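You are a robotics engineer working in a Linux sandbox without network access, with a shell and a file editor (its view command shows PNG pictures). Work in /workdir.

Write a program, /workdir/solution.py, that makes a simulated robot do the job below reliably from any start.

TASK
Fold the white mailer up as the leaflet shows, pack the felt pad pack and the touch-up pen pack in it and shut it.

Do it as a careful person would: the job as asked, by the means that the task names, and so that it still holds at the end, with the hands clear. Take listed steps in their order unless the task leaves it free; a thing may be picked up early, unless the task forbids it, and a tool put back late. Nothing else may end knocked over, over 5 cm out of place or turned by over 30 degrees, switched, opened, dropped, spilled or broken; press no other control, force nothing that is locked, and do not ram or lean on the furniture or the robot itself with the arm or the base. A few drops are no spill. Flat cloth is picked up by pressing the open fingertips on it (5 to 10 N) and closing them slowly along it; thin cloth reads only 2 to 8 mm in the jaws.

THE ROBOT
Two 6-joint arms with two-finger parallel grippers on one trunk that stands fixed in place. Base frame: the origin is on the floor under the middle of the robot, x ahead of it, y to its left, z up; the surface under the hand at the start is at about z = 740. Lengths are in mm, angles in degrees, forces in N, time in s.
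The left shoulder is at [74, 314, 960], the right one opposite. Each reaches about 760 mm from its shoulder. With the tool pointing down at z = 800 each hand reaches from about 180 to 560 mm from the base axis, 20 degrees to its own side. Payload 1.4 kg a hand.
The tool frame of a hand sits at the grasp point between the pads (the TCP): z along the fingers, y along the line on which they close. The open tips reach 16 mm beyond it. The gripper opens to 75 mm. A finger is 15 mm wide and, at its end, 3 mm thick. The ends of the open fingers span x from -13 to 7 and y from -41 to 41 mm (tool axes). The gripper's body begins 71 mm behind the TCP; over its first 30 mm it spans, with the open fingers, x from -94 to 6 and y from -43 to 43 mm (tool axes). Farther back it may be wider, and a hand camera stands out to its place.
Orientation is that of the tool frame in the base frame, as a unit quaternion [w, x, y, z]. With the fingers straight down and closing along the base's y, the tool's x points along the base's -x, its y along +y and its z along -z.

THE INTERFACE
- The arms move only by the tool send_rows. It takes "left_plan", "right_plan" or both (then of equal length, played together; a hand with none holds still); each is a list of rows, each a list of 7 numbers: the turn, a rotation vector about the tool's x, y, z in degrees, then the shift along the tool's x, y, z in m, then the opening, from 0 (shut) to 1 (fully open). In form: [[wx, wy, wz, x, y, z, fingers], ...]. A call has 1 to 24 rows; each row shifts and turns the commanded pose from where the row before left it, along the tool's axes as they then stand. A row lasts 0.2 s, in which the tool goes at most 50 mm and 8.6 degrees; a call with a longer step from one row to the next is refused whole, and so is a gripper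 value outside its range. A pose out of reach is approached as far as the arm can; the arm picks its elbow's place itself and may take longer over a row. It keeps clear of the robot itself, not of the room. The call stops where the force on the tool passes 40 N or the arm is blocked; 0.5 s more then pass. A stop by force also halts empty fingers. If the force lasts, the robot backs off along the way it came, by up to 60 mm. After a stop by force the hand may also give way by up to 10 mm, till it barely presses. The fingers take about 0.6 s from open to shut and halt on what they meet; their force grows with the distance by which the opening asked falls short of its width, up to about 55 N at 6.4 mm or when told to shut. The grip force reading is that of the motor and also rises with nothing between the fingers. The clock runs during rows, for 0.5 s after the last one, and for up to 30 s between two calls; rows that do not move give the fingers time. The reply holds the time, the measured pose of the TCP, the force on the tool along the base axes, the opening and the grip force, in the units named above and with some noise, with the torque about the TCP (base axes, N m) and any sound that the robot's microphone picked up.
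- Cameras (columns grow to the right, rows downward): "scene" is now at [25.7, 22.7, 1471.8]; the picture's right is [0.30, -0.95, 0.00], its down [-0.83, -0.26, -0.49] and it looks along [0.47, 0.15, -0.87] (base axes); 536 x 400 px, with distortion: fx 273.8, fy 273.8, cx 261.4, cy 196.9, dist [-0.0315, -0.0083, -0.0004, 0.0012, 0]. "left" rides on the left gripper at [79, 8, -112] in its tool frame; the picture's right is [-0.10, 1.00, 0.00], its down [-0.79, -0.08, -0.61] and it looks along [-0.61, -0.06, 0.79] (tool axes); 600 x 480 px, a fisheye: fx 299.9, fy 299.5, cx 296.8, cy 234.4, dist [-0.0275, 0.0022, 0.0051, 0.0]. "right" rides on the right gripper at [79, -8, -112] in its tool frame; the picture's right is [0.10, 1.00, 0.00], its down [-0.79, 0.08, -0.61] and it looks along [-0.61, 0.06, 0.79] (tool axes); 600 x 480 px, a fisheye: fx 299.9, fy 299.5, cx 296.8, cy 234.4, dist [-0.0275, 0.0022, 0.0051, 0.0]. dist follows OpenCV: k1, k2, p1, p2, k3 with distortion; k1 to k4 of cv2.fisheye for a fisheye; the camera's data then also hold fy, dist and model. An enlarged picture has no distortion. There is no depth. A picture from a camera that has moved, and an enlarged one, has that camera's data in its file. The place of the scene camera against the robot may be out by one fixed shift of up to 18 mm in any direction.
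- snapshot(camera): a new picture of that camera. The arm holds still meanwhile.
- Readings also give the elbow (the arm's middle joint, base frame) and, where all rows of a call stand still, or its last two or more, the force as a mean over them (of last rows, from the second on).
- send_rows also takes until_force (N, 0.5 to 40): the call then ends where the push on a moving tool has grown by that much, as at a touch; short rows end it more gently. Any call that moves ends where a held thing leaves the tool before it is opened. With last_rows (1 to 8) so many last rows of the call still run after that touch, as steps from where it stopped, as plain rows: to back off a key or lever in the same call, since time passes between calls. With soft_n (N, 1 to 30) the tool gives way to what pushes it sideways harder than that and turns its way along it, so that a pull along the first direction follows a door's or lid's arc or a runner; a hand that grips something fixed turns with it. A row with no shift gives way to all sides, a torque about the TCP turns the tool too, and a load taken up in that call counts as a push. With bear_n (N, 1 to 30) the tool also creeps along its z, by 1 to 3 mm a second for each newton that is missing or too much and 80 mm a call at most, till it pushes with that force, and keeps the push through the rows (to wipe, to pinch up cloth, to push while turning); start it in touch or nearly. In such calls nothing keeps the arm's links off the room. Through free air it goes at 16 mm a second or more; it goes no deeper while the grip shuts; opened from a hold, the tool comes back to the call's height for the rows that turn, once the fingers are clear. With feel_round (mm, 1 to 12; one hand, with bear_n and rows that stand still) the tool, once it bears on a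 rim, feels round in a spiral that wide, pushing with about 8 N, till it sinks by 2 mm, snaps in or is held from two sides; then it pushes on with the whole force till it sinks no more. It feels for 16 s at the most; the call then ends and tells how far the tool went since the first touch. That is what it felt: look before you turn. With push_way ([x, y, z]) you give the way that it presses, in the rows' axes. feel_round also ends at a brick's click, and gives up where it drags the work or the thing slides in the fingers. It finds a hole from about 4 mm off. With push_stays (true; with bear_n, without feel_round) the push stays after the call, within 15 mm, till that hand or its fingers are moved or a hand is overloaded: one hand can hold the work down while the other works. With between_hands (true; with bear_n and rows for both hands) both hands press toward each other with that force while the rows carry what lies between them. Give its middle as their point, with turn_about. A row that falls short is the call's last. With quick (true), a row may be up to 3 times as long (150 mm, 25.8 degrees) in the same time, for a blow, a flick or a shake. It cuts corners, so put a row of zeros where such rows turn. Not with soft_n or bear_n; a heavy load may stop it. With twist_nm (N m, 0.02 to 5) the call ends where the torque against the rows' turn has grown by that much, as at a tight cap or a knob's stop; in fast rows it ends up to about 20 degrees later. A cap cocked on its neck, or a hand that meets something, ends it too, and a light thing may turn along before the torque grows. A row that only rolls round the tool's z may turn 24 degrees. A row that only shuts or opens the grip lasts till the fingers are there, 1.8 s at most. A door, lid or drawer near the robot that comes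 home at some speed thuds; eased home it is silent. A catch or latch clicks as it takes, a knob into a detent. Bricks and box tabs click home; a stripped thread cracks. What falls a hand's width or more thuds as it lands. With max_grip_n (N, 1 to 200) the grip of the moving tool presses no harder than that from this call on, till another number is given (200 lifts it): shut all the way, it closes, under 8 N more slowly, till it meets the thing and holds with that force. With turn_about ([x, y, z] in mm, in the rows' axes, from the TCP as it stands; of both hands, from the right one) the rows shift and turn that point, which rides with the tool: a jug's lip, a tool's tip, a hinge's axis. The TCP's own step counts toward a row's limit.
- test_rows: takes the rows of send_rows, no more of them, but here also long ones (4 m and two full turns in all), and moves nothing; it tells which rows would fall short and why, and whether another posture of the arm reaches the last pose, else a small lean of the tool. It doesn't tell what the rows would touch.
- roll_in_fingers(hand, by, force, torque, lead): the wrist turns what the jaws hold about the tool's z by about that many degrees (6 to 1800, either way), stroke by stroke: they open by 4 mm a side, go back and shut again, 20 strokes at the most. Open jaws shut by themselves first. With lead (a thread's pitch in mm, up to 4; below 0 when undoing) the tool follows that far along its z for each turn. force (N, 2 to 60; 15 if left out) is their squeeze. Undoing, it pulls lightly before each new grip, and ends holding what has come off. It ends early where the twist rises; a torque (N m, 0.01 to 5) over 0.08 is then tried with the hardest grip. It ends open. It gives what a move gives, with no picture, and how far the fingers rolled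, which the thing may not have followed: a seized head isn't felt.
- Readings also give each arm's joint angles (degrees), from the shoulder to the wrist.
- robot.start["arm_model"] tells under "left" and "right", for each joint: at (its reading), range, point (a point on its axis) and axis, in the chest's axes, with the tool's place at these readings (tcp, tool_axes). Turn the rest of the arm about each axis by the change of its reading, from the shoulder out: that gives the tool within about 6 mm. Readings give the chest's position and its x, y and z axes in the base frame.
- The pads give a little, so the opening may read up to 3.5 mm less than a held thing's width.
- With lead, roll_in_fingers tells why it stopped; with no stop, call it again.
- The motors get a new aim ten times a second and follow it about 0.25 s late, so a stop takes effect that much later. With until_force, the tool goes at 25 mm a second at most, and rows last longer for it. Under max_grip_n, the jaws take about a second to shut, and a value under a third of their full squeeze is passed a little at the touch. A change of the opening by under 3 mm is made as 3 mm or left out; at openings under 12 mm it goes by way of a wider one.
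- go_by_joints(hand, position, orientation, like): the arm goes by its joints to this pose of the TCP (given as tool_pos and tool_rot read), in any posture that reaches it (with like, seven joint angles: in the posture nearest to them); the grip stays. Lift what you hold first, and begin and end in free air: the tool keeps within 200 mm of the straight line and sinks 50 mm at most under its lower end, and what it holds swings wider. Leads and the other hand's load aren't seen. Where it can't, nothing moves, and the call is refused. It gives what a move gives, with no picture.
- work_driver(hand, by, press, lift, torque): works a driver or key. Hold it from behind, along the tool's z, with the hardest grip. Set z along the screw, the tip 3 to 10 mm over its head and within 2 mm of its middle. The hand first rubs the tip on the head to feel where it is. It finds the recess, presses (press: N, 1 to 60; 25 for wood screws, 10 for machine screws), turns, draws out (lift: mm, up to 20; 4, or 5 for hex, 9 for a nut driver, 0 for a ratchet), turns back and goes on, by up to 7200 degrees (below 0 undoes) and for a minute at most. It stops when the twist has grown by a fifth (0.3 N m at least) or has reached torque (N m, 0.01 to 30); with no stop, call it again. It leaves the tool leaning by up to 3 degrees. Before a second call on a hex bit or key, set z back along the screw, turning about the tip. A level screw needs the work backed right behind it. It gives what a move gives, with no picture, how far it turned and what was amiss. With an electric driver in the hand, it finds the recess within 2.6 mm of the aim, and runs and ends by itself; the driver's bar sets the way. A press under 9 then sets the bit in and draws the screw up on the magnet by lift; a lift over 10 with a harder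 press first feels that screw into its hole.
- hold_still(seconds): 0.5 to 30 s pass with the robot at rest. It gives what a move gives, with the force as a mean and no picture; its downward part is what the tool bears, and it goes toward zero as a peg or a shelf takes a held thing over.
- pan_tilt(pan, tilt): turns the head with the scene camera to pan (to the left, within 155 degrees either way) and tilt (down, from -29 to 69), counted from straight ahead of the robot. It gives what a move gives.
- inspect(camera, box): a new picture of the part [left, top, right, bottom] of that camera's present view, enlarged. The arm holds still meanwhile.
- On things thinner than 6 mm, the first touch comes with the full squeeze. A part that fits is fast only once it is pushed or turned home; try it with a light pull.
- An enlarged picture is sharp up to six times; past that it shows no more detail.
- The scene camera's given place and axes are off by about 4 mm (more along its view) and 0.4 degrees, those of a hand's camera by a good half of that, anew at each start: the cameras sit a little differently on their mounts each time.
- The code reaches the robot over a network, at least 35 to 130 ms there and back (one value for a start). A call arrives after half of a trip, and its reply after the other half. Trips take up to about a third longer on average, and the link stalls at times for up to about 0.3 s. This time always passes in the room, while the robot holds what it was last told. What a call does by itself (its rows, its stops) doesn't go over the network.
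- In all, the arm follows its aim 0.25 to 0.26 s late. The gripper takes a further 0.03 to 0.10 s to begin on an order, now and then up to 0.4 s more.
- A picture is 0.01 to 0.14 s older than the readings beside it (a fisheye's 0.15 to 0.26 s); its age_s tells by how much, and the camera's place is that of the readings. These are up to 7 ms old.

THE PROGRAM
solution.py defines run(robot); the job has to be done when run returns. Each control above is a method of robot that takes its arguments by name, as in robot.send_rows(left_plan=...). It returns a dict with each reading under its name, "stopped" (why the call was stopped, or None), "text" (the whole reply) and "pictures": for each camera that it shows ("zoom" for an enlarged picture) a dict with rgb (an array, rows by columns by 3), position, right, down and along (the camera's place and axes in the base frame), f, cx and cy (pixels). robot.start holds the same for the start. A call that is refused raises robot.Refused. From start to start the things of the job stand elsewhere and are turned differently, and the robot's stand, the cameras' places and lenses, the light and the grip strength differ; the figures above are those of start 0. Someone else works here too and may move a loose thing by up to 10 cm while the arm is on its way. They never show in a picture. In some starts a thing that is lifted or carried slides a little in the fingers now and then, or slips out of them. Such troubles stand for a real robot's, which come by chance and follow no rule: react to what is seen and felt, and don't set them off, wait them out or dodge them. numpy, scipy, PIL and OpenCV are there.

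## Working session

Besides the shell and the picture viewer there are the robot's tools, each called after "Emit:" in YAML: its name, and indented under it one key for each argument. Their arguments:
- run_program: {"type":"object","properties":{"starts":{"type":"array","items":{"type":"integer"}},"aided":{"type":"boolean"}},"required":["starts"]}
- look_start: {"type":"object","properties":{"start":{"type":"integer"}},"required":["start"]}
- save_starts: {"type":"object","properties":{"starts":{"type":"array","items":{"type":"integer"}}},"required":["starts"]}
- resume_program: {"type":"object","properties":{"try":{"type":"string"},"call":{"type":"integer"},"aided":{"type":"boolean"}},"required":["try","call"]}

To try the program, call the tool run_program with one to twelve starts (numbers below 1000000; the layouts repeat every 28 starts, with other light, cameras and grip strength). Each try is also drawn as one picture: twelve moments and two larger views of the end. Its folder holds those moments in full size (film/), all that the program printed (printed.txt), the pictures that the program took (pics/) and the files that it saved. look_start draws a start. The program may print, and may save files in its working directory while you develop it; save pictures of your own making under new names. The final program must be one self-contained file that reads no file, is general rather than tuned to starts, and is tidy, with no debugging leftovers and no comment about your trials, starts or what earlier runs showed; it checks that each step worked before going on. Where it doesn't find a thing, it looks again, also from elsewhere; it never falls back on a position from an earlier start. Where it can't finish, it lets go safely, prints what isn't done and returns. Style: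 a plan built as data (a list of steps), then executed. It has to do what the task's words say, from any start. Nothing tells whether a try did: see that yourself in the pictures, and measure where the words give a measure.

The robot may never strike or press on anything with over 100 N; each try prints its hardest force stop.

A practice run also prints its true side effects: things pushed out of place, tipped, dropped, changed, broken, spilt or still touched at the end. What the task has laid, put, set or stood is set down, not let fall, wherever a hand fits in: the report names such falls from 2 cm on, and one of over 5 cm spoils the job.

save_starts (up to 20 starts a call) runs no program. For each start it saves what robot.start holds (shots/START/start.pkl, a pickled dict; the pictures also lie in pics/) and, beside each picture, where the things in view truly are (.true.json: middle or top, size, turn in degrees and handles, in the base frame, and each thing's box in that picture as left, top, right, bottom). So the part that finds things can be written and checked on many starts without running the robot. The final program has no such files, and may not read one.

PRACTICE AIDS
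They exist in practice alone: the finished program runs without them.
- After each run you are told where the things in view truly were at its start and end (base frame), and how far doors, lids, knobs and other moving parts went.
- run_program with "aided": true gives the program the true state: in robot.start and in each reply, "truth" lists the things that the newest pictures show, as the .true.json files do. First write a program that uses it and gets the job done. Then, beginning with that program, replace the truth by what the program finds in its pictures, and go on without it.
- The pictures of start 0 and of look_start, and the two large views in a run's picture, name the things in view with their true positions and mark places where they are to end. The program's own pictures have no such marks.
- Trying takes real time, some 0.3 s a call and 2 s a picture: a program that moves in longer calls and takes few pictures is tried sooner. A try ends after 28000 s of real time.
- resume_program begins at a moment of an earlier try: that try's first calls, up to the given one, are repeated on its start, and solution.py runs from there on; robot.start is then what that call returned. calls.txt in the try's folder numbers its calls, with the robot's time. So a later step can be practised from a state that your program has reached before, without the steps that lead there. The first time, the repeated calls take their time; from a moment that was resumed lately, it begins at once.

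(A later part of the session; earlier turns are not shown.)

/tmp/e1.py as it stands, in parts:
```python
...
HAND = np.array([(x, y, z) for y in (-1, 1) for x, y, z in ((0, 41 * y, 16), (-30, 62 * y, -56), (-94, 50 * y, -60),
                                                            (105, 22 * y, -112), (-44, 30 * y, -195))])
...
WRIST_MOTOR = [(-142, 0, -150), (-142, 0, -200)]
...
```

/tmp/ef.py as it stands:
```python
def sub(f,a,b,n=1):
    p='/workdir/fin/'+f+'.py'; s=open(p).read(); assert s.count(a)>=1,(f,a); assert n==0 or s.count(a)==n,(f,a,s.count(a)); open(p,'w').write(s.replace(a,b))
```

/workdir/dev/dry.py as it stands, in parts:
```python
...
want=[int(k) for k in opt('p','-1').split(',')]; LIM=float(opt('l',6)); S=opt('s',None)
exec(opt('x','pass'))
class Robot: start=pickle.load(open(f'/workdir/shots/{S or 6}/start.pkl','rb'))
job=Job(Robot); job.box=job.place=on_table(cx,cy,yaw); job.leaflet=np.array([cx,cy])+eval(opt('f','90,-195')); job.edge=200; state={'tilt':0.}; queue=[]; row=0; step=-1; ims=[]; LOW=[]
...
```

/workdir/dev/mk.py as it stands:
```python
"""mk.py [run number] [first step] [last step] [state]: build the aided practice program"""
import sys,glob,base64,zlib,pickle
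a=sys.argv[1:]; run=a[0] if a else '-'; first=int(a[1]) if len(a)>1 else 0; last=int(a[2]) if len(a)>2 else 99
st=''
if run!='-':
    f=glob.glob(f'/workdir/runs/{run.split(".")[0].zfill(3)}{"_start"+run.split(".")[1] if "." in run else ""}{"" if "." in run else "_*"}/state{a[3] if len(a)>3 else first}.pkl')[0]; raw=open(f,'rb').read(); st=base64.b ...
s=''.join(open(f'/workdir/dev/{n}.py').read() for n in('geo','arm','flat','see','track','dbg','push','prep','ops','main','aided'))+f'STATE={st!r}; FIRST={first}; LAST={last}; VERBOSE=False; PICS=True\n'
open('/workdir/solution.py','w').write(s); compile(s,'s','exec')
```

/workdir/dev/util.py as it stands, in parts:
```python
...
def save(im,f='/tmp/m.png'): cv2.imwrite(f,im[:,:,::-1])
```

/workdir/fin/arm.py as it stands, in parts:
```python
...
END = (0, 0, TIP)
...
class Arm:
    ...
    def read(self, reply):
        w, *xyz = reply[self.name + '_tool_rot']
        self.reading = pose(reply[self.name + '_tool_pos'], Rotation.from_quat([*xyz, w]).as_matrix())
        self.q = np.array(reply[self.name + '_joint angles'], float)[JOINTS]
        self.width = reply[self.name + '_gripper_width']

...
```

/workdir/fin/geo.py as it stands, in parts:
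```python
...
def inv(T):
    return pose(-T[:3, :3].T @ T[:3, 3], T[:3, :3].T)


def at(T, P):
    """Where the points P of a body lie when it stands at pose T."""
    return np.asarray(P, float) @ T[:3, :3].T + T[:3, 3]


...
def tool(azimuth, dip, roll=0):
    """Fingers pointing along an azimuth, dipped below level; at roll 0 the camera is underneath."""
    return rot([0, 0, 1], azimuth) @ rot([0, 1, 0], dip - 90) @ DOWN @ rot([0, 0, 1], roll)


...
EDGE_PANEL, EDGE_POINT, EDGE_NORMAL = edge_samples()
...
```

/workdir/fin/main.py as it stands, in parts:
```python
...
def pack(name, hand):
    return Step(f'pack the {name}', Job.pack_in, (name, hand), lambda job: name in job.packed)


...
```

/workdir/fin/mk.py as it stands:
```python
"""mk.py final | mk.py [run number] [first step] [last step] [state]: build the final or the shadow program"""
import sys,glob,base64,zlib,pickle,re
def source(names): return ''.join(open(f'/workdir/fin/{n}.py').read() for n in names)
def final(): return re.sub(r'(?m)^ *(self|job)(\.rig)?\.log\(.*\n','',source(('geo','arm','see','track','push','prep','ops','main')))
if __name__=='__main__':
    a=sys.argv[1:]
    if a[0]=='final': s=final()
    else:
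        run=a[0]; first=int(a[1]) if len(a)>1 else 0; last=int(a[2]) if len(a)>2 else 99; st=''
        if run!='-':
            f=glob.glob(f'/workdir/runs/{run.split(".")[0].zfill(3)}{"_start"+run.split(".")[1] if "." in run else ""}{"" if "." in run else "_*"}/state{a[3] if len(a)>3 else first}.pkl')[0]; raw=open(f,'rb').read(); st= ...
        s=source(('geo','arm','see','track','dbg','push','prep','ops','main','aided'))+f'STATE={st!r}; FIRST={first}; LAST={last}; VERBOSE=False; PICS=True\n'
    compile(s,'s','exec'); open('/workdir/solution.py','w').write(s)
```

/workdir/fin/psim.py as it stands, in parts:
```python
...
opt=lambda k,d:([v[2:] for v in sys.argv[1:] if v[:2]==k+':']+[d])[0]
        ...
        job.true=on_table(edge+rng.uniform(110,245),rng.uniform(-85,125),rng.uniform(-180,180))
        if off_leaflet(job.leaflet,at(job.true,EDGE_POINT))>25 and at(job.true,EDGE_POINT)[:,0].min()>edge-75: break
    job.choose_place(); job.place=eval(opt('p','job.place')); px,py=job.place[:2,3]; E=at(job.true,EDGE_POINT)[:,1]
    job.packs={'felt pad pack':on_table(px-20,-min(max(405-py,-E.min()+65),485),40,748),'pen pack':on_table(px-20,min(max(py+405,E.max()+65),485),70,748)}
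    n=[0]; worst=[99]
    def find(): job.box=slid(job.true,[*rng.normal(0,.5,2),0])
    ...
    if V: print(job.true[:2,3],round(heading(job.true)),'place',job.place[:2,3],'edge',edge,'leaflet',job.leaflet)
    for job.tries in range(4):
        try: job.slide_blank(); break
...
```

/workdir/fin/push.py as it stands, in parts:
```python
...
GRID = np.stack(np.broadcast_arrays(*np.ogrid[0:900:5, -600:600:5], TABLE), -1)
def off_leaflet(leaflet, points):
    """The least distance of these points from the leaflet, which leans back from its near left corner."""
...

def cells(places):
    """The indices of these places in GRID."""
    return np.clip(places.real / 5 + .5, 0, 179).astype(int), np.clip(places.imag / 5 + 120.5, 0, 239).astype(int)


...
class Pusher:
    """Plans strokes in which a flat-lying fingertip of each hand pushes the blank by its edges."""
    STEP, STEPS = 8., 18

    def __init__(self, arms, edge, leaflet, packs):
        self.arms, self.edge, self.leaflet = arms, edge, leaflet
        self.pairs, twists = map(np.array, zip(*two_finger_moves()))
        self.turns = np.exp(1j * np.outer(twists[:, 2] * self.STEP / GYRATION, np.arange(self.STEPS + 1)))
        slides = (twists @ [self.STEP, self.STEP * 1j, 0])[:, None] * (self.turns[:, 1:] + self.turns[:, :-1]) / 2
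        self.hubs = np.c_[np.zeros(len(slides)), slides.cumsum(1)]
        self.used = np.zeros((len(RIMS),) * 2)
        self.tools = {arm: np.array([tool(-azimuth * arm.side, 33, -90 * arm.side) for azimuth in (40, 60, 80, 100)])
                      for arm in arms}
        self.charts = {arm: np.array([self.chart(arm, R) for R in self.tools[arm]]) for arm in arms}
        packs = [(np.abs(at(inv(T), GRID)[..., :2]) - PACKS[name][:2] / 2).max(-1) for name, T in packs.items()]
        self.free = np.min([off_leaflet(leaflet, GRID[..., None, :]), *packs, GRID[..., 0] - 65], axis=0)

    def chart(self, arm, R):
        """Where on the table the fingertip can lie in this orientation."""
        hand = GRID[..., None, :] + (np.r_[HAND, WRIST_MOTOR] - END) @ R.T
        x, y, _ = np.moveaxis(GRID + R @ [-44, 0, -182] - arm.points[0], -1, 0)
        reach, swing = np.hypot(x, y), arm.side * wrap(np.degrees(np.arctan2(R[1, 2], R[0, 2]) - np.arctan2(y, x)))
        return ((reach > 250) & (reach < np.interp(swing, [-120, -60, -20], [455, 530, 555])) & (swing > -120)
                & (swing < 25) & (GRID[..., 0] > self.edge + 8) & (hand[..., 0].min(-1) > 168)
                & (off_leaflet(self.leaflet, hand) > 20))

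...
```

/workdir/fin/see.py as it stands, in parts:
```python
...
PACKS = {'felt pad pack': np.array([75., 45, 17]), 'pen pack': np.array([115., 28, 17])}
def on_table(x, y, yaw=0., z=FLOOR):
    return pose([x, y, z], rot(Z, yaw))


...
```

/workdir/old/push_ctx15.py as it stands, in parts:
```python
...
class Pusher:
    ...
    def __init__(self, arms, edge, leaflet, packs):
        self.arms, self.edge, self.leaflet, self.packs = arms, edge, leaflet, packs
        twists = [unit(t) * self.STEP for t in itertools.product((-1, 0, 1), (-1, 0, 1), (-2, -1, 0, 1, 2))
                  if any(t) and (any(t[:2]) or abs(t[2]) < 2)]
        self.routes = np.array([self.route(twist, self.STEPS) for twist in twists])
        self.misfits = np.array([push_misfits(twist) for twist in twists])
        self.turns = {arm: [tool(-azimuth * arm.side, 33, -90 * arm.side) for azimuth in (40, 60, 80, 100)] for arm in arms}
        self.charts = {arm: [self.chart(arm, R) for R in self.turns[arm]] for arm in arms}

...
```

Emit:
run_program:
  starts: [18]
  aided: true

```text
start 18: the program ran to its end; ended at 1329 s after 753 calls; force stops 0; side effects: ck pen on the floor; picture: runs/113_start18/film.png
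truly, at the start (base frame, mm): white mailer middle [557.0, 145.0, 741.0], turned 127.0 degrees; felt pad pack middle [430.0, -202.0, 748.0], turned 133.0 degrees; white mailer inside top [553.0, 142.0, 743.0], turned 127.0 degrees; touch-up pen pack middle [663.0, 418.0, 748.0], turned -54.0 degrees; white mailer tuck flap middle [370.0, 2.0, 741.0], turned to -0.0 degrees (shut 90.0, open 0.0); white mailer lid middle [430.0, 48.0, 741.0], turned to -0.0 degrees (shut 90.0, open 0.0); white mailer right lid wing middle [367.0, 130.0, 741.0], turned to 0.0 degrees (shut 90.0, open 0.0); white mailer left lid wing middle [492.0, -34.0, 741.0], turned to 0.0 degrees (shut 90.0, open 0.0); white mailer back wall middle [493.0, 96.0, 741.0], turned to -0.0 degrees (shut 90.0, open 0.0); white mailer right back ear middle [425.0, 186.0, 741.0], turned to 0.0 degrees (shut 90.0, open 0.0); white mailer left back ear middle [562.0, 8.0, 741.0], turned to 0.0 degrees (shut 90.0, open 0.0); white mailer right inner wall middle [443.0, 293.0, 741.0], turned to -0.0 degrees (shut 90.0, open 0.0); white mailer right wall top middle [462.0, 268.0, 741.0], turned to -0.0 degrees (shut 90.0, open 0.0); white mailer right outer wall middle [482.0, 242.0, 741.0], turned to -0.0 degrees (shut 90.0, open 0.0); white mailer left outer wall middle [631.0, 48.0, 741.0], turned to -0.0 degrees (shut 90.0, open 0.0); white mailer left wall top middle [651.0, 22.0, 741.0], turned to -0.0 degrees (shut 90.0, open 0.0)
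truly, at the end (base frame, mm): white mailer middle [433.0, 53.0, 741.0], turned -89.0 degrees; felt pad pack middle [460.0, 31.0, 751.0], turned -88.0 degrees; white mailer inside top [437.0, 53.0, 743.0], turned -89.0 degrees; white mailer left wall top middle [431.0, 143.0, 800.0], turned to 81.0 degrees (shut 90.0, open 0.0); white mailer left front ear middle [402.0, 142.0, 769.0], turned to 89.4 degrees (shut 90.0, open 0.0); white mailer left lid wing middle [483.0, 157.0, 850.0], turned to 0.4 degrees (shut 90.0, open 0.0); white mailer left outer wall middle [431.0, 146.0, 771.0], turned to 89.6 degrees (shut 90.0, open 0.0); white mailer left inner wall middle [431.0, 139.0, 772.0], turned to 98.2 degrees (shut 90.0, open 0.0); white mailer front wall middle [381.0, 52.0, 770.0], turned to 89.2 degrees (shut 90.0, open 0.0); white mailer tuck flap middle [485.0, 54.0, 925.0], turned to -0.0 degrees (shut 90.0, open 0.0); white mailer lid middle [485.0, 54.0, 849.0], turned to 0.5 degrees (shut 90.0, open 0.0); white mailer right front ear middle [406.0, -38.0, 769.0], turned to 89.4 degrees (shut 90.0, open 0.0); white mailer right wall top middle [435.0, -38.0, 800.0], turned to 80.9 degrees (shut 90.0, open 0.0); white mailer back wall middle [485.0, 54.0, 771.0], turned to 89.4 degrees (shut 90.0, open 0.0); white mailer right lid wing middle [487.0, -49.0, 850.0], turned to 0.2 degrees (shut 90.0, open 0.0); white mailer right outer wall middle [435.0, -41.0, 771.0], turned to 89.6 degrees (shut 90.0, open 0.0)
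truly, parts that move: white mailer tuck flap turns from 90 (shut) to 0 (open) degrees: -0 at the start, -0 to -0 on the way, -0 at the end; white mailer lid turns from 90 (shut) to 0 (open) degrees: -0 at the start, -0 to 4.1 on the way, 0.5 at the end; white mailer right lid wing turns from 90 (shut) to 0 (open) degrees: 0 at the start, 0 to 0.3 on the way, 0.2 at the end; white mailer left lid wing turns from 90 (shut) to 0 (open) degrees: 0 at the start, -15.9 to 12.4 on the way, 0.4 at the end; white mailer back wall turns from 90 (shut) to 0 (open) degrees: -0 at the start, -0 to 147.9 on the way, 89.4 at the end; white mailer right back ear turns from 90 (shut) to 0 (open) degrees: 0 at the start, -27.8 to 172 on the way, 89.4 at the end; white mailer left back ear turns from 90 (shut) to 0 (open) degrees: 0 at the start, -27.8 to 172 on the way, 89.4 at the end; white mailer right inner wall turns from 90 (shut) to 0 (open) degrees: -0 at the start, -0.5 to 110.6 on the way, 98.3 at the end
again 18
pack the pen pack: the pen pack is not to be seen
again 23
pack the pen pack: the pen pack is not to be seen
again 23
pack the pen pack: the pen pack is not to be seen
again 23
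pack the pen pack: the pen pack is not to be seen
again 23
pack the pen pack: the pen pack is not to be seen
again 23
pack the pen pack: the pen pack is not to be seen
NOT DONE 23 pack the pen pack
end call 753 looks off: 9 back=89 rbe=89 lbe=89 ro=90 lo=90 ri=98 rt=81 front=89 rfe=89 li=98 lfe=89 lt=81
```

```bash
cd /workdir; head -120 runs/113_start18/log.txt | cut -c1-200
```

```text
== find the mailer try 0 (0) call 0
  blank [562.3 162.1] -142.4
  edge 358.0 leaflet [655.  -47.1] place [434.   72.9]
== calibrate the arms try 0 (1) call 6
  sight left True [24.2 14.9 10. ] [ 0.7 -1.6 -1.5]
  sight right True [19.3 16.3 10.7] [-0.6  0.3 -3.4]
  sight left True [-0.7 -1.9  1.2] [-0.3  1.2 -0.3]
  sight right True [ 1.2  3.3 -1.2] [-1.1  0.9 -0.1]
  sight left True [ 0.9 -0.4  0.4] [ 0.   0.  -0.1]
  sight right True [0.8 1.1 0.4] [0.  0.  0.1]
  sight left True [ 3.3  0.8 -2.2] [ 0.1 -0.1 -0.1]
  sight right True [ 2.1 -2.2 -3.1] [-0.   0.2 -0.1]
  sight left True [-0.9 -0.8 -0.2] [ 0.   0.  -0.1]
  sight right True [-1.5  0.7 -0.5] [-0.1  0.1  0.2]
  blank [562.3 162.1] -142.4
== lay the felt pad pack aside try 0 (2) call 31
  felt pad pack [ 440.  -182.4] 132
  felt pad pack [ 440.  -182.4] 132
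  36 seen [ 1.6 -1.6  1.5]: @557,145,741 y217 t0 | r[308 198  78]w75
  38 still [ 1.4 -0.7]:  | r[306 201  33]w75
  40 gripped:  | r[307 201   7]w44
  42 down:  | r[401 315   7]w44
  felt pad pack [ 434.7 -328.7] 130
== lay the pen pack aside try 0 (3) call 46
  pen pack [670.1 436.8] 126
  pen pack [669.9 436.8] 126
  pen pack [586.1 418.8] 126
  57 seen [ 2.5 -4.2  0. ]:  | l[-176 -187   77]w75
  59 still [-0.7 -0.9]:  | l[-174 -184   32]w75
  61 gripped:  | l[-174 -183    6]w27
  63 down:  | l[ -93 -326    5]w27
  pen pack [437. 479.] 126
== slide the mailer between the hands try 0 (4) call 67
  blank [562.3 162.1] -142.4
  sight left True [-0.4  1.   1.3] [-0.6  0.   0.2]
  sight right True [-3.  -2.9 -1.2] [-0.1  0.5 -0.2]
  86 stroke 11 of 11: @558,154,741 y223 | l[  68 -220   -1]w0 r[112 164  -1]w0
  blank [563.9 170.9] -137.0
  sight left True [-0.3  0.3  0.4] [-0.1 -0.   0. ]
  sight right True [ 2.9 -2.1 -1.5] [-0.4 -0.   0.4]
  105 stroke 11 of 11: @539,115,741 y250 | l[  80 -174    0]w0 r[175 -75   1]w0
  blank [545.5 132.2] -109.3
  sight left True [-2.1  3.  -4.5] [ 0.8  0.6 -0.4]
  sight right True [0.8 1.1 2.2] [ 0.3 -0.1 -0. ]
  127 stroke 14 of 14: @502,202,742 y-89 | l[  96 -126   -2]w0 r[ 73 110  -3]w0
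  blank [507.3 219.4] -89.0
  sight left True [1.8 2.2 1.8] [-0.6 -0.   0. ]
  sight right True [-1.  -1.2 -0.6] [-0.1  0.3  0.1]
  151 stroke 15 of 15: @534,193,742 y-63 | l[-40 -93   1]w0 r[222 125  -1]w0
  blank [540.  209.3] -62.9
  sight left True [0.4 1.8 0.1] [ 0.2 -0.1 -0.1]
  sight right True [ 1.7 -1.6 -0.1] [ 0.1  0.  -0.2]
  164 stroke 5 of 5: @555,205,742 y-57 | l[  93 -108    0]w0 r[185 -87  -1]w0
  blank [560.4 222.1] -57.1
  sight left True [0.7 0.4 0.7] [ 0.   0.1 -0. ]
  sight right True [0.4 0.1 0.7] [ 0.  -0.2  0. ]
  179 stroke 7 of 7: @573,201,742 y-41 | l[  21 -179    0]w0 r[216 -62   0]w0
  blank [579.1 218.2] -40.6
  sight left True [-0.  -1.   0.8] [-0.3 -0.3 -0.1]
  sight right True [ 0.  -0.1  0.3] [-0.2  0.1 -0.3]
  198 stroke 11 of 11: @497,161,742 y-40 | l[-121   63   -1]w0 r[  27 -254    0]w0
  blank [502.8 177.7] -39.6
  sight left True [-0.5  0.5 -0.3] [-0.   0.1  0.2]
  sight right True [-0.6  0.7  0.5] [ 0.2 -0.1  0.3]
  213 stroke 7 of 7: @482,127,742 y-22 | l[-105   77   -1]w0 r[ 187 -112   -2]w0
  blank [488.  143.2] -22.1
  sight left True [ 0.6  0.5 -0.1] [-0.2  0.   0.1]
  sight right True [0.1 1.5 0.8] [ 0. -0. -0.]
  226 stroke 5 of 5: @486,137,742 y-17 | l[-119   70    0]w0 r[190 -89   1]w0
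  blank [492.5 154. ] -17.0
  sight left True [ 0.6 -1.6  0.5] [-0.2 -0.1 -0.3]
  sight right True [ 0.5 -1.9 -0.1] [-0.1  0.2 -0.3]
  238 stroke 4 of 4: @492,157,742 y-15 | l[-58 205  -1]w0 r[  83 -115   -1]w0
  blank [498.5 173.9] -15.0
  sight left True [-0.2 -0.1 -0.2] [-0.1 -0.   0.2]
  sight right True [-0.9  1.3  1.1] [-0.1  0.1  0. ]
    254 {'heard': 'thud'} None
  259 stroke 13 of 13: @452,103,742 y-18 | l[-128   49   -1]w0 r[  21 -268    0]w0
  blank [459.  119.9] -17.7
  sight left True [ 0.7 -0.7  0.7] [-0.2 -0.1 -0.2]
  sight right True [0.1 0.9 0.8] [ 0.1 -0.   0.1]
  277 stroke 9 of 9: @455,141,742 y-2 | l[-111  193   -1]w0 r[202 -40   0]w0
  blank [461.5 158.3] -1.7
  sight left True [ 0.5 -0.6 -0.3] [-0.3 -0.   0. ]
  sight right True [-0.8  0.9  0.1] [-0.1  0.1  0. ]
  296 stroke 11 of 11: @414,78,742 y-7 | l[-40 154  -1]w0 r[  -1 -255   -1]w0
  blank [420.5  94.5] -7.1
  sight left True [-0.4  0.8  0.1] [ 0.1 -0.   0.2]
  sight right True [0.1 0.6 0.5] [ 0.  -0.1  0.2]
  309 stroke 5 of 5: @421,51,742 y1 | l[  6 192   0]w0 r[ 175 -128    1]w0
  blank [428.3  68.1] 1.7
== calibrate the arms there try 0 (5) call 312
  sight left True [ 0.1 -0.9 -0.9] [ 0.5 -0.2  0.2]
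  sight right True [-0.4  0.2 -0. ] [-0.2  0.1 -0.3]
  sight left True [-0.8 -0.4 -0. ] [ 0.2 -0.1 -0. ]
  sight right True [-0.5  1.1  0.9] [-0.  -0.1  0.1]
  sight left True [-0.2  0.1 -0.2] [ 0.3  0.  -0. ]
  sight right True [-0.2  0.5  0.2] [-0.2 -0.1  0.1]
  sight left True [ 0.9 -0.2  0.3] [ 0.3 -0.3 -0.1]
  sight right True [ 1.3  0.2 -0.6] [0.1 0.  0. ]
  sight left True [-0.7 -0.4  0.2] [ 0.3 -0.2 -0.1]
  sight right True [-1.   1.1  0.2] [-0.1 -0.   0.2]
  blank [428.3  68.1] 1.7
== raise the front wall try 0 (6) call 337
  340 held: y2 | l[ 98 -12  -2]w0
  341 look [426.4  68.5] 1.3 q0.82 front=-15 floor=-2 OFF [-1.9  0.6 -0.3] front=-0
  344 in:  | r[-77 -48   4]w56
  347 pinch: back=50 front=6 lid=4 @443,51,787 t54 | r[-25 -48 117]w3
  349 V: back=81 lid=2 @467,52,794 t83 | r[ 43 -48 140]w3
  356 up: back=37 front=103 @425,50,742 y1 t0 | r[-37 -48  36]w3
  358 held: @425,49,741 | l[18 50  0]w0
  359 look [430.2  66.3] 1.2 q0.80 front=106 back=41 OFF [-1.3 -0.4 -0.3] back=37
  364 look [431.6  65.9] 1.7 q0.82 front=61 back=39 rfe=-17 rbe=2 OFF [ 0.1 -0.8  0.2] rfe=0
== fold the front wall up try 0 (7) call 364
  368 front: front=144 lfe=-20 rfe=-20 y2 | r[  6 -57  29]w40
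  369 front: front=146 lfe=-27 rfe=-27 | r[  7 -57  28]w40
  374 look [431.4  66.1] 1.7 q0.82 front=88 back=39 lfe=-12 rfe=-26 OFF [-0.2 -0.6  0.1] rfe=-13
== raise the back wall try 0 (8) call 374
  376 held: front=87 lfe=-13 rfe=-13 | r[-14 -73  -2]w0
  380 look [431.2  66.6] 1.5 q0.88 front=87 back=39 lfe=-13 lbe=3 rfe=-28 rbe=2 OFF [-0.3  0.1 -0. ] rfe=-13
```

View /workdir/runs/113_start18/film.png

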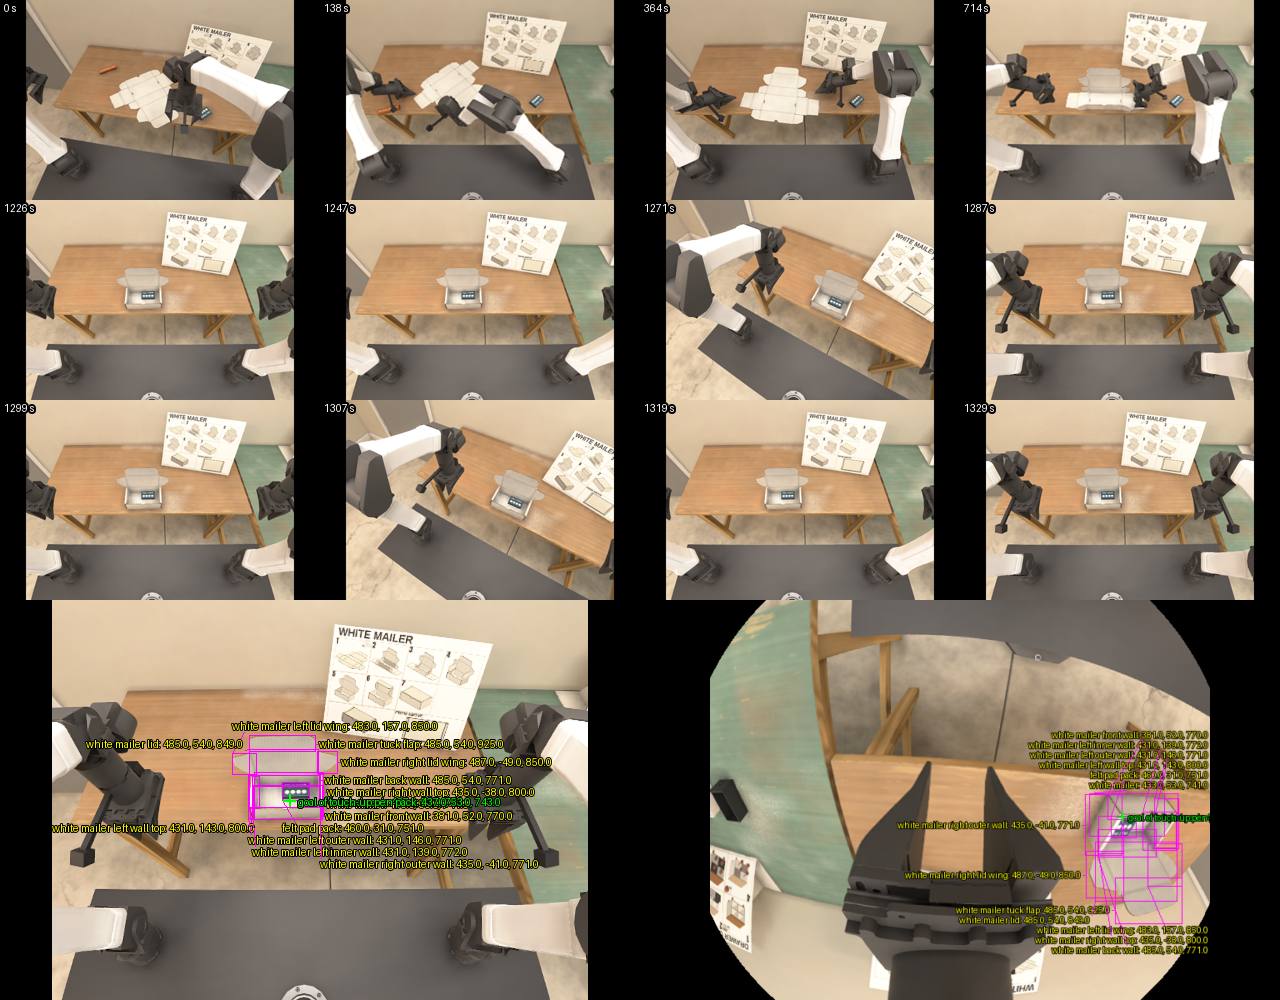

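```bash
cd /workdir; ls runs/113_start18/pics | grep png | sed -n 1,140p | tr '\n' ' '; cat dev/mont.py; sed -n 236,262p runs/113_start18/calls.txt | cut -c1-150
```

```text
000_left.png 000_right.png 000_scene.png 004_scene.png 005_scene.png 006_zoom.png 007_scene.png 012_left.png 013_right.png 016_left.png 017_right.png 021_left.png 022_right.png 025_left.png 026_right.png 030_left.png 031_right.png 035_scene.png 036_zoom.png 037_scene.png 038_scene.png 041_right.png 044_right.png 055_scene.png 056_scene.png 057_scene.png 065_scene.png 069_left.png 071_left.png 082_scene.png 083_scene.png 084_zoom.png 089_left.png 090_right.png 106_scene.png 107_zoom.png 110_left.png 111_right.png 127_scene.png 128_zoom.png 131_left.png 132_right.png 151_scene.png 152_zoom.png 156_left.png 157_right.png 177_scene.png 178_zoom.png 181_left.png 182_right.png 191_scene.png 192_zoom.png 195_left.png 196_right.png 207_scene.png 208_zoom.png 211_left.png 212_right.png 227_scene.png 228_zoom.png 231_left.png 232_right.png 243_scene.png 244_zoom.png 247_left.png 248_right.png 256_scene.png 257_zoom.png 260_left.png 261_right.png 268_scene.png 269_zoom.png 272_left.png 273_right.png 290_scene.png 291_zoom.png 295_left.png 296_right.png 309_scene.png 310_zoom.png 313_left.png 314_right.png 329_scene.png 330_zoom.png 333_left.png 334_right.png 342_scene.png 343_zoom.png 347_left.png 348_right.png 351_left.png 352_right.png 355_left.png 356_right.png 360_left.png 361_right.png 364_left.png 365_right.png 368_scene.png 369_zoom.png 373_zoom.png 380_zoom.png 382_zoom.png 390_zoom.png 393_zoom.png 399_zoom.png 403_zoom.png 410_zoom.png 416_zoom.png 422_zoom.png 429_zoom.png 435_zoom.png 441_zoom.png 449_zoom.png 453_zoom.png 458_zoom.png 465_zoom.png 469_zoom.png 475_zoom.png 480_zoom.png 486_zoom.png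 492_zoom.png 497_zoom.png 503_zoom.png 507_zoom.png 514_zoom.png 520_zoom.png 522_zoom.png 526_zoom.png 530_zoom.png 532_zoom.png 536_zoom.png 539_zoom.png 542_zoom.png 558_zoom.png 574_zoom.png 579_zoom.png 581_zoom.png 583_zoom.png 585_zoom.png import sys,glob
from PIL import Image, ImageDraw
def mont(files,cols=3,out='/tmp/m.png',scale=1.0):
    ims=[Image.open(f).convert('RGB') for f in files]
    w=int(max(i.width for i in ims)*scale); h=int(max(i.height for i in ims)*scale)
    W=Image.new('RGB',(w*min(cols,len(ims)),h*((len(ims)+cols-1)//cols)))
    for k,(im,f) in enumerate(zip(ims,files)):
        im=im.resize((int(im.width*scale),int(im.height*scale)),Image.LANCZOS)
        ImageDraw.Draw(im).text((3,3),f.split('/')[-1],fill=(255,0,0)); W.paste(im,((k%cols)*w,(k//cols)*h))
    W.save(out)
if __name__=='__main__':
    mont(sys.argv[3:],int(sys.argv[1]),scale=float(sys.argv[2]))
236 295.3 s send_rows
237 296.3 s send_rows
238 297.2 s send_rows
239 298.8 s send_rows
240 298.8 s snapshot
241 299.2 s inspect
242 303.7 s send_rows
243 304.4 s send_rows
244 304.5 s snapshot
245 304.9 s snapshot
246 307.4 s send_rows
247 308.3 s send_rows
248 309.3 s send_rows
249 310.2 s send_rows
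250 311.2 s send_rows
251 312.2 s send_rows
252 313.1 s send_rows
253 314.1 s send_rows
254 315.0 s send_rows
255 316.0 s send_rows
256 317.0 s send_rows
257 317.9 s send_rows
258 318.9 s send_rows
259 319.8 s send_rows
260 321.6 s send_rows
261 321.7 s snapshot
262 322.1 s inspect
```

```bash
cd /workdir/runs/113_start18/pics; python - <<'E'
from PIL import Image, ImageDraw
fs='082 106 127 151 177 191 207 227 243 256 268 290'.split()
W=Image.new('RGB',(4*330,3*270))
for k,f in enumerate(fs):
    im=Image.open(f+'_scene.png').crop((40,60,260,240)).resize((330,270),Image.LANCZOS); ImageDraw.Draw(im).text((3,3),f,fill=(255,0,0)); W.paste(im,(k%4*330,k//4*270))
W.save('/tmp/m.png')
E
```

```text
(no output)
```

View /tmp/m.png

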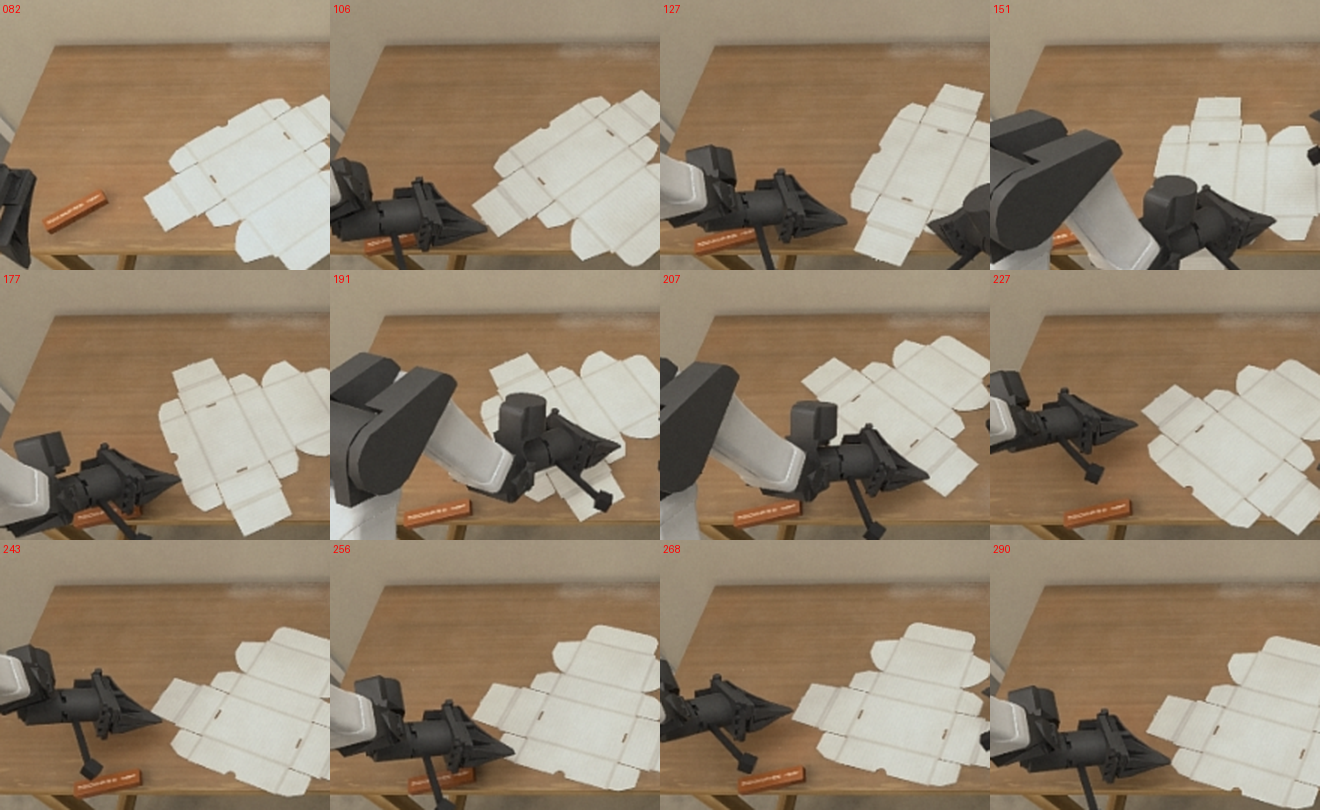

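```bash
cd /workdir/dev; sed -n 1,60p body.py | cut -c1-220
```

```text
"""Offline design tool: convex parts of the arms, clearances, drawing."""
import numpy as np, cv2
from scipy.spatial import ConvexHull,cKDTree
from geo import *
def cube(x,y,z): return np.array(list(itertools.product(x,y,z)),float)
def cyl(a,b,r,n=10):
    a,b=np.array(a,float),np.array(b,float); d=unit(b-a); u=unit(np.cross(d,[.3,.5,.8])); v=np.cross(d,u)
    ring=np.array([u*np.cos(t)+v*np.sin(t) for t in np.arange(n)*2*np.pi/n])*r/np.cos(np.pi/n)**.5
    return np.r_[a+ring,b+ring]
class Hull:
    def __init__(s,V):
        h=ConvexHull(V); s.V=V; eq=np.unique(h.equations.round(4),axis=0); s.N,s.d=eq[:,:3],eq[:,3]
        s.faces=[]
        for n,d in zip(s.N,s.d):
            P=V[np.abs(V@n+d)<.05]
            if len(P)<3: continue
            c=P.mean(0); u=unit(P[0]-c); v=np.cross(n,u); s.faces.append((P[np.argsort(np.arctan2((P-c)@v,(P-c)@u))],n))
        pts=[V]
        for P,n in s.faces:
            for a,b in zip(P,np.roll(P,-1,0)):
                k=int(np.linalg.norm(a-b)/6)+1; pts.append(a+(b-a)*np.arange(k)[:,None]/k)
        s.P=np.unique(np.concatenate(pts).round(1),axis=0); s.tree=cKDTree(s.P); s.c=V.mean(0); s.r=np.linalg.norm(V-s.c,axis=1).max()
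    def sd(s,P): return (P@s.N.T+s.d).max(1)
def finger(sg):
    m=np.array([1,sg,1])
    a=np.array([[6,0,16],[-6,0,16],[6,3,16],[-6,3,16],[6,0,-20],[-30,0,-20],[6,10,-20],[-12,15,-20],[-30,5,-20]],float)
    b=np.array([[6,0,-20],[-30,0,-20],[6,10,-20],[-12,15,-20],[-30,5,-20],[6,0,-56],[6,22,-56],[-30,26,-56],[-86,0,-52],[-86,12,-56]],float)
    return Hull(a*m),Hull(b*m),Hull(cube((-90,6),(0,26),(-54,-71))*m)
FING={s:finger(s) for s in(1,-1)}
BODY=Hull(cube((-94,6),(-43,43),(-71,-90))); MOT=Hull(cyl((-44,0,-90),(-44,0,-195),29)); LUG=Hull(cube((-90,-70),(-14,14),(-88,-112)))
CAM={s:Hull(np.r_[(cube((-12,12),(-12,12),(-22,2))@rot([0,1,0],-38).T)+[79,8*s,-112]]) for s in(1,-1)}
STALK={s:Hull(cyl((-15,0,-122),(85,8*s,-122),6,4)) for s in(1,-1)}
M5=Hull(cyl((0,0,30),(0,0,97),30)); BR=Hull(cube((-30,70),(-32,32),(22,45))); J4=Hull(cube((40,100),(-34,34),(-30,40)))
_c={}
def bar(L,r):
    k=(round(L),r)
    if k not in _c: _c[k]=Hull(cyl((0,0,0),(0,0,k[0]),r,8))
    return _c[k]
def frame(p,z,x=(.3,.5,.8)):
    z=unit(z); y=unit(np.cross(z,x)); return pose(p,np.c_[np.cross(y,z),y,z])
def parts(arm,q,w,chain=None):
    T,ax,pt=(chain or arm.true_chain)(q); s=arm.side; out=[]
    for sg in(1,-1):
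        F=T@pose([0,sg*w/2,0])
        out+=[(n+'+-'[sg<0],h,F) for n,h in zip(('tip','finger','carriage'),FING[sg])]
    out+=[('body',BODY,T),('motor',MOT,T),('lug',LUG,T),('cam',CAM[s],T),('stalk',STALK[s],T)]
    W=at(T,[-44,0,-166]); F=frame(W,pt[4]-W,pt[3]-W)
    out+=[('m5',M5,F),('bracket',BR,F),('j4',J4,F)]
    d=pt[3]-pt[2]; d-=ax[2]*(d@ax[2]); up=unit(np.cross(ax[2],d)); up*=np.sign(up@(pt[2]-pt[1])); e=pt[3]-d+up*60
    for n,a,b,r in(('fore',pt[3],e,36),('upper',pt[2],pt[1],45)): out.append((n,bar(np.linalg.norm(b-a),r),frame(a,b-a)))
    return out
def slab(name):
    o=PANELS[name][3]; o=o.astype('f4')
    lo,hi=o.min(0),o.max(0); G=np.array([(x,y) for x in np.arange(lo[0]+1,hi[0],5) for y in np.arange(lo[1]+1,hi[1],5) if cv2.pointPolygonTest(o,(float(x),float(y)),False)>0]).reshape(-1,2)
    E=np.concatenate([a+(b-a)*np.arange(int(np.linalg.norm(a-b)/2)+1)[:,None]/(int(np.linalg.norm(a-b)/2)+1) for a,b in zip(o,np.roll(o,-1,0))])
    P=np.r_[G,E]; return np.c_[P,np.zeros(len(P))],Hull(np.r_[np.c_[o,np.full(len(o),1.5)],np.c_[o,np.full(len(o),-1.5)]].astype(float))
SLAB={n:slab(n) for n in PANELS}
def vs_box(ps,B,folds,lim=25):
    out={}
    for n,T in panel_poses(B,folds).items():
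```

```bash
cd /workdir/dev; python - <<'E'
import itertools,numpy as np,body
from geo import *
R=tool(0,33,-90); END=np.array([0,0,16.])
H=[*body.FING[1],*body.FING[-1],body.BODY,body.MOT,body.LUG,body.CAM[1],body.STALK[1]]
for n,h in zip('t f c t f c body mot lug cam stalk'.split(),H):
    P=(h.P-END)@R.T+[0,0,2.4]; L=P[P[:,2]<26]
    print(n,'lowest %.0f'%P[:,2].min(),(L.min(0)[:2].round(),L.max(0)[:2].round()) if len(L) else '')
E
cd ../fin; sed -n 1,20p see.py
```

```text
t lowest -0 (array([-38.,  -6.]), array([ 0., 30.]))
f lowest 9 (array([-75.,  -6.]), array([-30.,  65.]))
c lowest 19 (array([-82.,  -6.]), array([-70.,  90.]))
t lowest 2 (array([-30.,  -6.]), array([ 2., 30.]))
f lowest 22 (array([-35.,  -6.]), array([-30.,  40.]))
c lowest 41 
body lowest 14 (array([-112.,   -6.]), array([-90.,  94.]))
mot lowest 36 
lug lowest 47 
cam lowest 50 
stalk lowest 65 


# ---------------------------------------------------------------- seeing
TABLE = 740.0
FLOOR = TABLE + 1.4
CUBE = np.array(list(itertools.product((-.5, .5), repeat=3)))
PACKS = {'felt pad pack': np.array([75., 45, 17]), 'pen pack': np.array([115., 28, 17])}


def on_table(x, y, yaw=0., z=FLOOR):
    return pose([x, y, z], rot(Z, yaw))


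def heading(T):
    return np.degrees(np.arctan2(T[1, 0], T[0, 0]))


def slid(T, v):
    """Pose T shifted by v[:2] and turned by v[2] on the table."""
    return nudge(T, [v[0], v[1], 0, 0, 0, v[2]])
```

```bash
cd /workdir; python - <<'E'
exec(open('/tmp/ef.py').read())
sub('push','''def cells(places):''','''def off_packs(packs, points):
    """The least distance of these points from the packs, as seen from above."""
    return np.min([(np.abs(at(inv(T), points)[..., :2]) - PACKS[name][:2] / 2).max(-1).min(-1)
                   for name, T in packs.items()], axis=0)


def cells(places):''')
sub('push','''    STEP, STEPS = 8., 18
''','''    STEP, STEPS = 8., 18
    # In the tool frame: where the flat-lying hand comes too low to pass over a pack.
    BELLY = np.array([(0, 0, 16), (-15, 0, -25), (0, 0, -65), (-60, 0, -65), *[(x, 0, -105) for x in (0, -45, -90)]])
''')
sub('push','''        self.arms, self.edge, self.leaflet = arms, edge, leaflet
''','''        self.arms, self.edge, self.leaflet, self.packs = arms, edge, leaflet, packs
''')
sub('push','''        packs = [(np.abs(at(inv(T), GRID)[..., :2]) - PACKS[name][:2] / 2).max(-1) for name, T in packs.items()]
        self.free = np.min([off_leaflet(leaflet, GRID[..., None, :]), *packs, GRID[..., 0] - 65], axis=0)
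''','''        points = GRID[..., None, :]
        self.free = np.min([off_leaflet(leaflet, points), off_packs(packs, points), GRID[..., 0] - 65], axis=0)
''')
sub('push','''        hand = GRID[..., None, :] + (np.r_[HAND, WRIST_MOTOR] - END) @ R.T
''','''        hand, belly = (GRID[..., None, :] + (part - END) @ R.T for part in (np.r_[HAND, WRIST_MOTOR], self.BELLY))
''')
sub('push','''                & (off_leaflet(self.leaflet, hand) > 20))''','''                & (off_leaflet(self.leaflet, hand) > 20) & (off_packs(self.packs, belly) > 24))''')
s=open('fin/psim.py').read()
s=s.replace("on_table(px-20,-min(max(405-py,-E.min()+65),485),40,748)","on_table(max(px-20,edge+80),-max(405-py,min(-E.min()+65,485)),rng.uniform(0,180),748)").replace("on_table(px-20,min(max(py+405,E.max()+65),485),70,748)","on_table(max(px-20,edge+80),max(py+405,min(E.max()+65,485)),126 if case==14 else rng.uniform(0,180),748)")
open('fin/psim.py','w').write(s)
E
export OMP_NUM_THREADS=1; cd fin; nproc; (python psim.py 0 15 & python psim.py 15 35 l:14 & python psim.py 15 60 &  python psim.py 15 60 'r:belly) > 24=>belly) > -99' & wait); python psim.py 14 15 v:1
```

```text
1
0:2 1:4 2:5 15:7 16:5 17:3 18:4 19:4 3:4 4:4 15:7 5:3 16:4 6:2 7:6 17:3 8:2 18:3 9:3 19:4 10:7 20:7 11:1 12:5 13:4 21:5 22:8 14:12 | mean 4.3
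20:7 23:6 24:1 21:4 25:5 26:2 27:6 22:8 28:7 29:6 23:6 30:4 24:1 25:5 31:3 26:2 32:5 27:5 33:2 34:4 28:4 35:6 36:2 29:5 37:1 30:4 38:4 39:3 31:3 32:5 33:2 40:8 41:3 34:4 35:5 36:2 37:1 38:4 39:3 40:6 41:3 42:9 43:4 42:11 43:4 44:34FdoeFlieFlieFlie 45:3 15:58FdoeFdoe(leaf 5) 46:4 47:2 48:1 16:7 17:7 44:21FlieFlieFlieFlie 45:4 18:3 46:4 19:7 47:2 48:1 20:6 49:7 50:5 51:3 49:6 52:4 50:4 51:4 52:5 53:10 54:4 55:6 56:5 57:7 58:5 53:7 54:4 59:6 | mean 5.3
55:5 56:5 21:26Fdoe 57:11 58:5 22:17 59:8 | mean 4.9
23:44FdoeFlieFlieFlie 24:4 25:3 26:5 27:4 28:51FdoeFdoeFlieFlie 29:6 30:6 31:5 32:6 33:96FdoeFdoeFdoeFdoe(leaf 4) 
Still running in the background as job /tmp/bash_jobs.1000/96bc8e1b13ae (pid 18835).
```

```bash
kill -- -$(cat /tmp/bash_jobs.1000/96bc8e1b13ae/pid); cd /workdir/fin; export OMP_NUM_THREADS=1; timeout 100 python psim.py 14 15 v:1; timeout 100 python psim.py 15 16 l:14 v:1 | head -24;  timeout 100 python psim.py 23 24 l:14 v:1 | head -20
```

```text
[562. 162.] -143 place [434.  73.] edge 358 leaflet [655. -47.]
   [ 142. -127.] [195. 107.] 5 -> [575. 182.] -129
   [-115.  -72.] [169. 136.] 18 -> [471.  96.] -113
   [-114.  -72.] [ 51. 185.] 8 -> [450.  73.] -88
   [-113.  -30.] [ 53. 185.] 5 -> [436.  79.] -71
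   [-51. 185.] [ 194. -106.] 8 -> [453. 141.] -84
   [-112.  -30.] [228. -82.] 5 -> [466. 128.] -70
   [-77. 142.] [265.  35.] 6 -> [430. 147.] -59
   [-77. 143.] [ 142. -128.] 3 -> [430. 138.] -49
   [-77. 142.] [228. -78.] 8 -> [410. 111.] -22
   [-77. 142.] [ 143. -125.] 2 -> [410. 102.] -15
   [ 141. -129.] [  30. -215.] 7 -> [430. 122.] 2
   [ 77. 140.] [ -53. -185.] 6 -> [439.  78.] 1
14:12 | mean 12.0
[572.  88.] 118 place [434.  73.] edge 358 leaflet [655. -47.]
   [ 197. -107.] [-53. 185.] 6 -> [553.  80.] 98
   [ 77. 142.] [-53. 185.] 7 -> [572. 104.] 81
   [ 77. 142.] [-52. 185.] 12 -> [588. 159.] 47
   [142. 127.] [-49. 185.] 2 -> [596. 168.] 41
   [-115.   72.] [ -77. -143.] 8 -> [582. 221.] 21
   [ 77. 140.] [-112.   72.] 5 -> [596. 188.] 14
   [-115.   30.] [ -77. -142.] 1 -> [595. 194.] 12
   [ 77. 141.] [-113.   30.] 1 -> [598. 187.] 11
   [-115.  -30.] [ -77. -142.] 1 -> [597. 194.] 9
   [-115.  -72.] [ -77. -142.] 1 -> [596. 201.] 7
   [-115.   72.] [ -25. -218.] 1 -> [596. 209.] 5
   [-115.   72.] [ -77. -142.] 1 -> [595. 216.] 3
   [-114.  -72.] [ -52. -185.] 1 -> [600. 215.] 6
   [-115.   30.] [ -25. -218.] 1 -> [600. 219.] 5
   [-115.   30.] [ -77. -142.] 1 -> [600. 225.] 4
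   [-114.  -30.] [ -51. -185.] 1 -> [604. 224.] 6
   [-115.  -30.] [ -25. -218.] 1 -> [604. 230.] 5
   [-115.  -30.] [ -77. -142.] 1 -> [604. 238.] 3
   [-114.   30.] [ -52. -185.] 1 -> [609. 236.] 5Exception ignored on flushing sys.stdout:
BrokenPipeError: [Errno 32] Broken pipe
```

```bash
cd /workdir/fin; export OMP_NUM_THREADS=1; python - <<'E'
s=open('psim.py').read()
s=s.replace("        if off_leaflet(job.leaflet,at(job.true,EDGE_POINT))>25","        if opt('n',0): job.true=on_table(x+rng.uniform(-40,15),y+rng.uniform(-40,40),yaw+rng.uniform(-10,10))\n        if off_leaflet(job.leaflet,at(job.true,EDGE_POINT))>25")
s=s.replace("    n=[0]; worst","    exec(opt('x','pass'))\n    n=[0]; worst").replace("range(4):","range(int(opt('t',1))):")
open('psim.py','w').write(s)
E
time timeout 170 python psim.py 15 25 l:14 n:1 "x:job.packs['pen pack']=on_table(438,478,126,748)"
time timeout 170 python psim.py 15 25 l:14 n:1 "x:job.packs['pen pack']=on_table(438,520,0,748)"
time timeout 170 python psim.py 15 25 l:14 n:1 "x:job.packs['pen pack']=on_table(438,920,0,748)"
```

```text
15:10 16:13 17:10 18:24Fdoe 19:24Fdoe 20:11 21:8 22:12 23:11 15:8 16:11 17:7 18:7 19:15 20:9 21:8 22:9 23:9 24:10 | mean 9.3
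15:9 16:7 17:7 18:7 19:7 20:8 21:8 22:8 23:9 24:13 | mean 8.3
real	2m50.009s
user	2m42.172s
sys	0m7.795s

real	1m0.572s
user	0m57.237s
sys	0m3.315s

real	0m45.651s
user	0m43.342s
sys	0m2.283s
```

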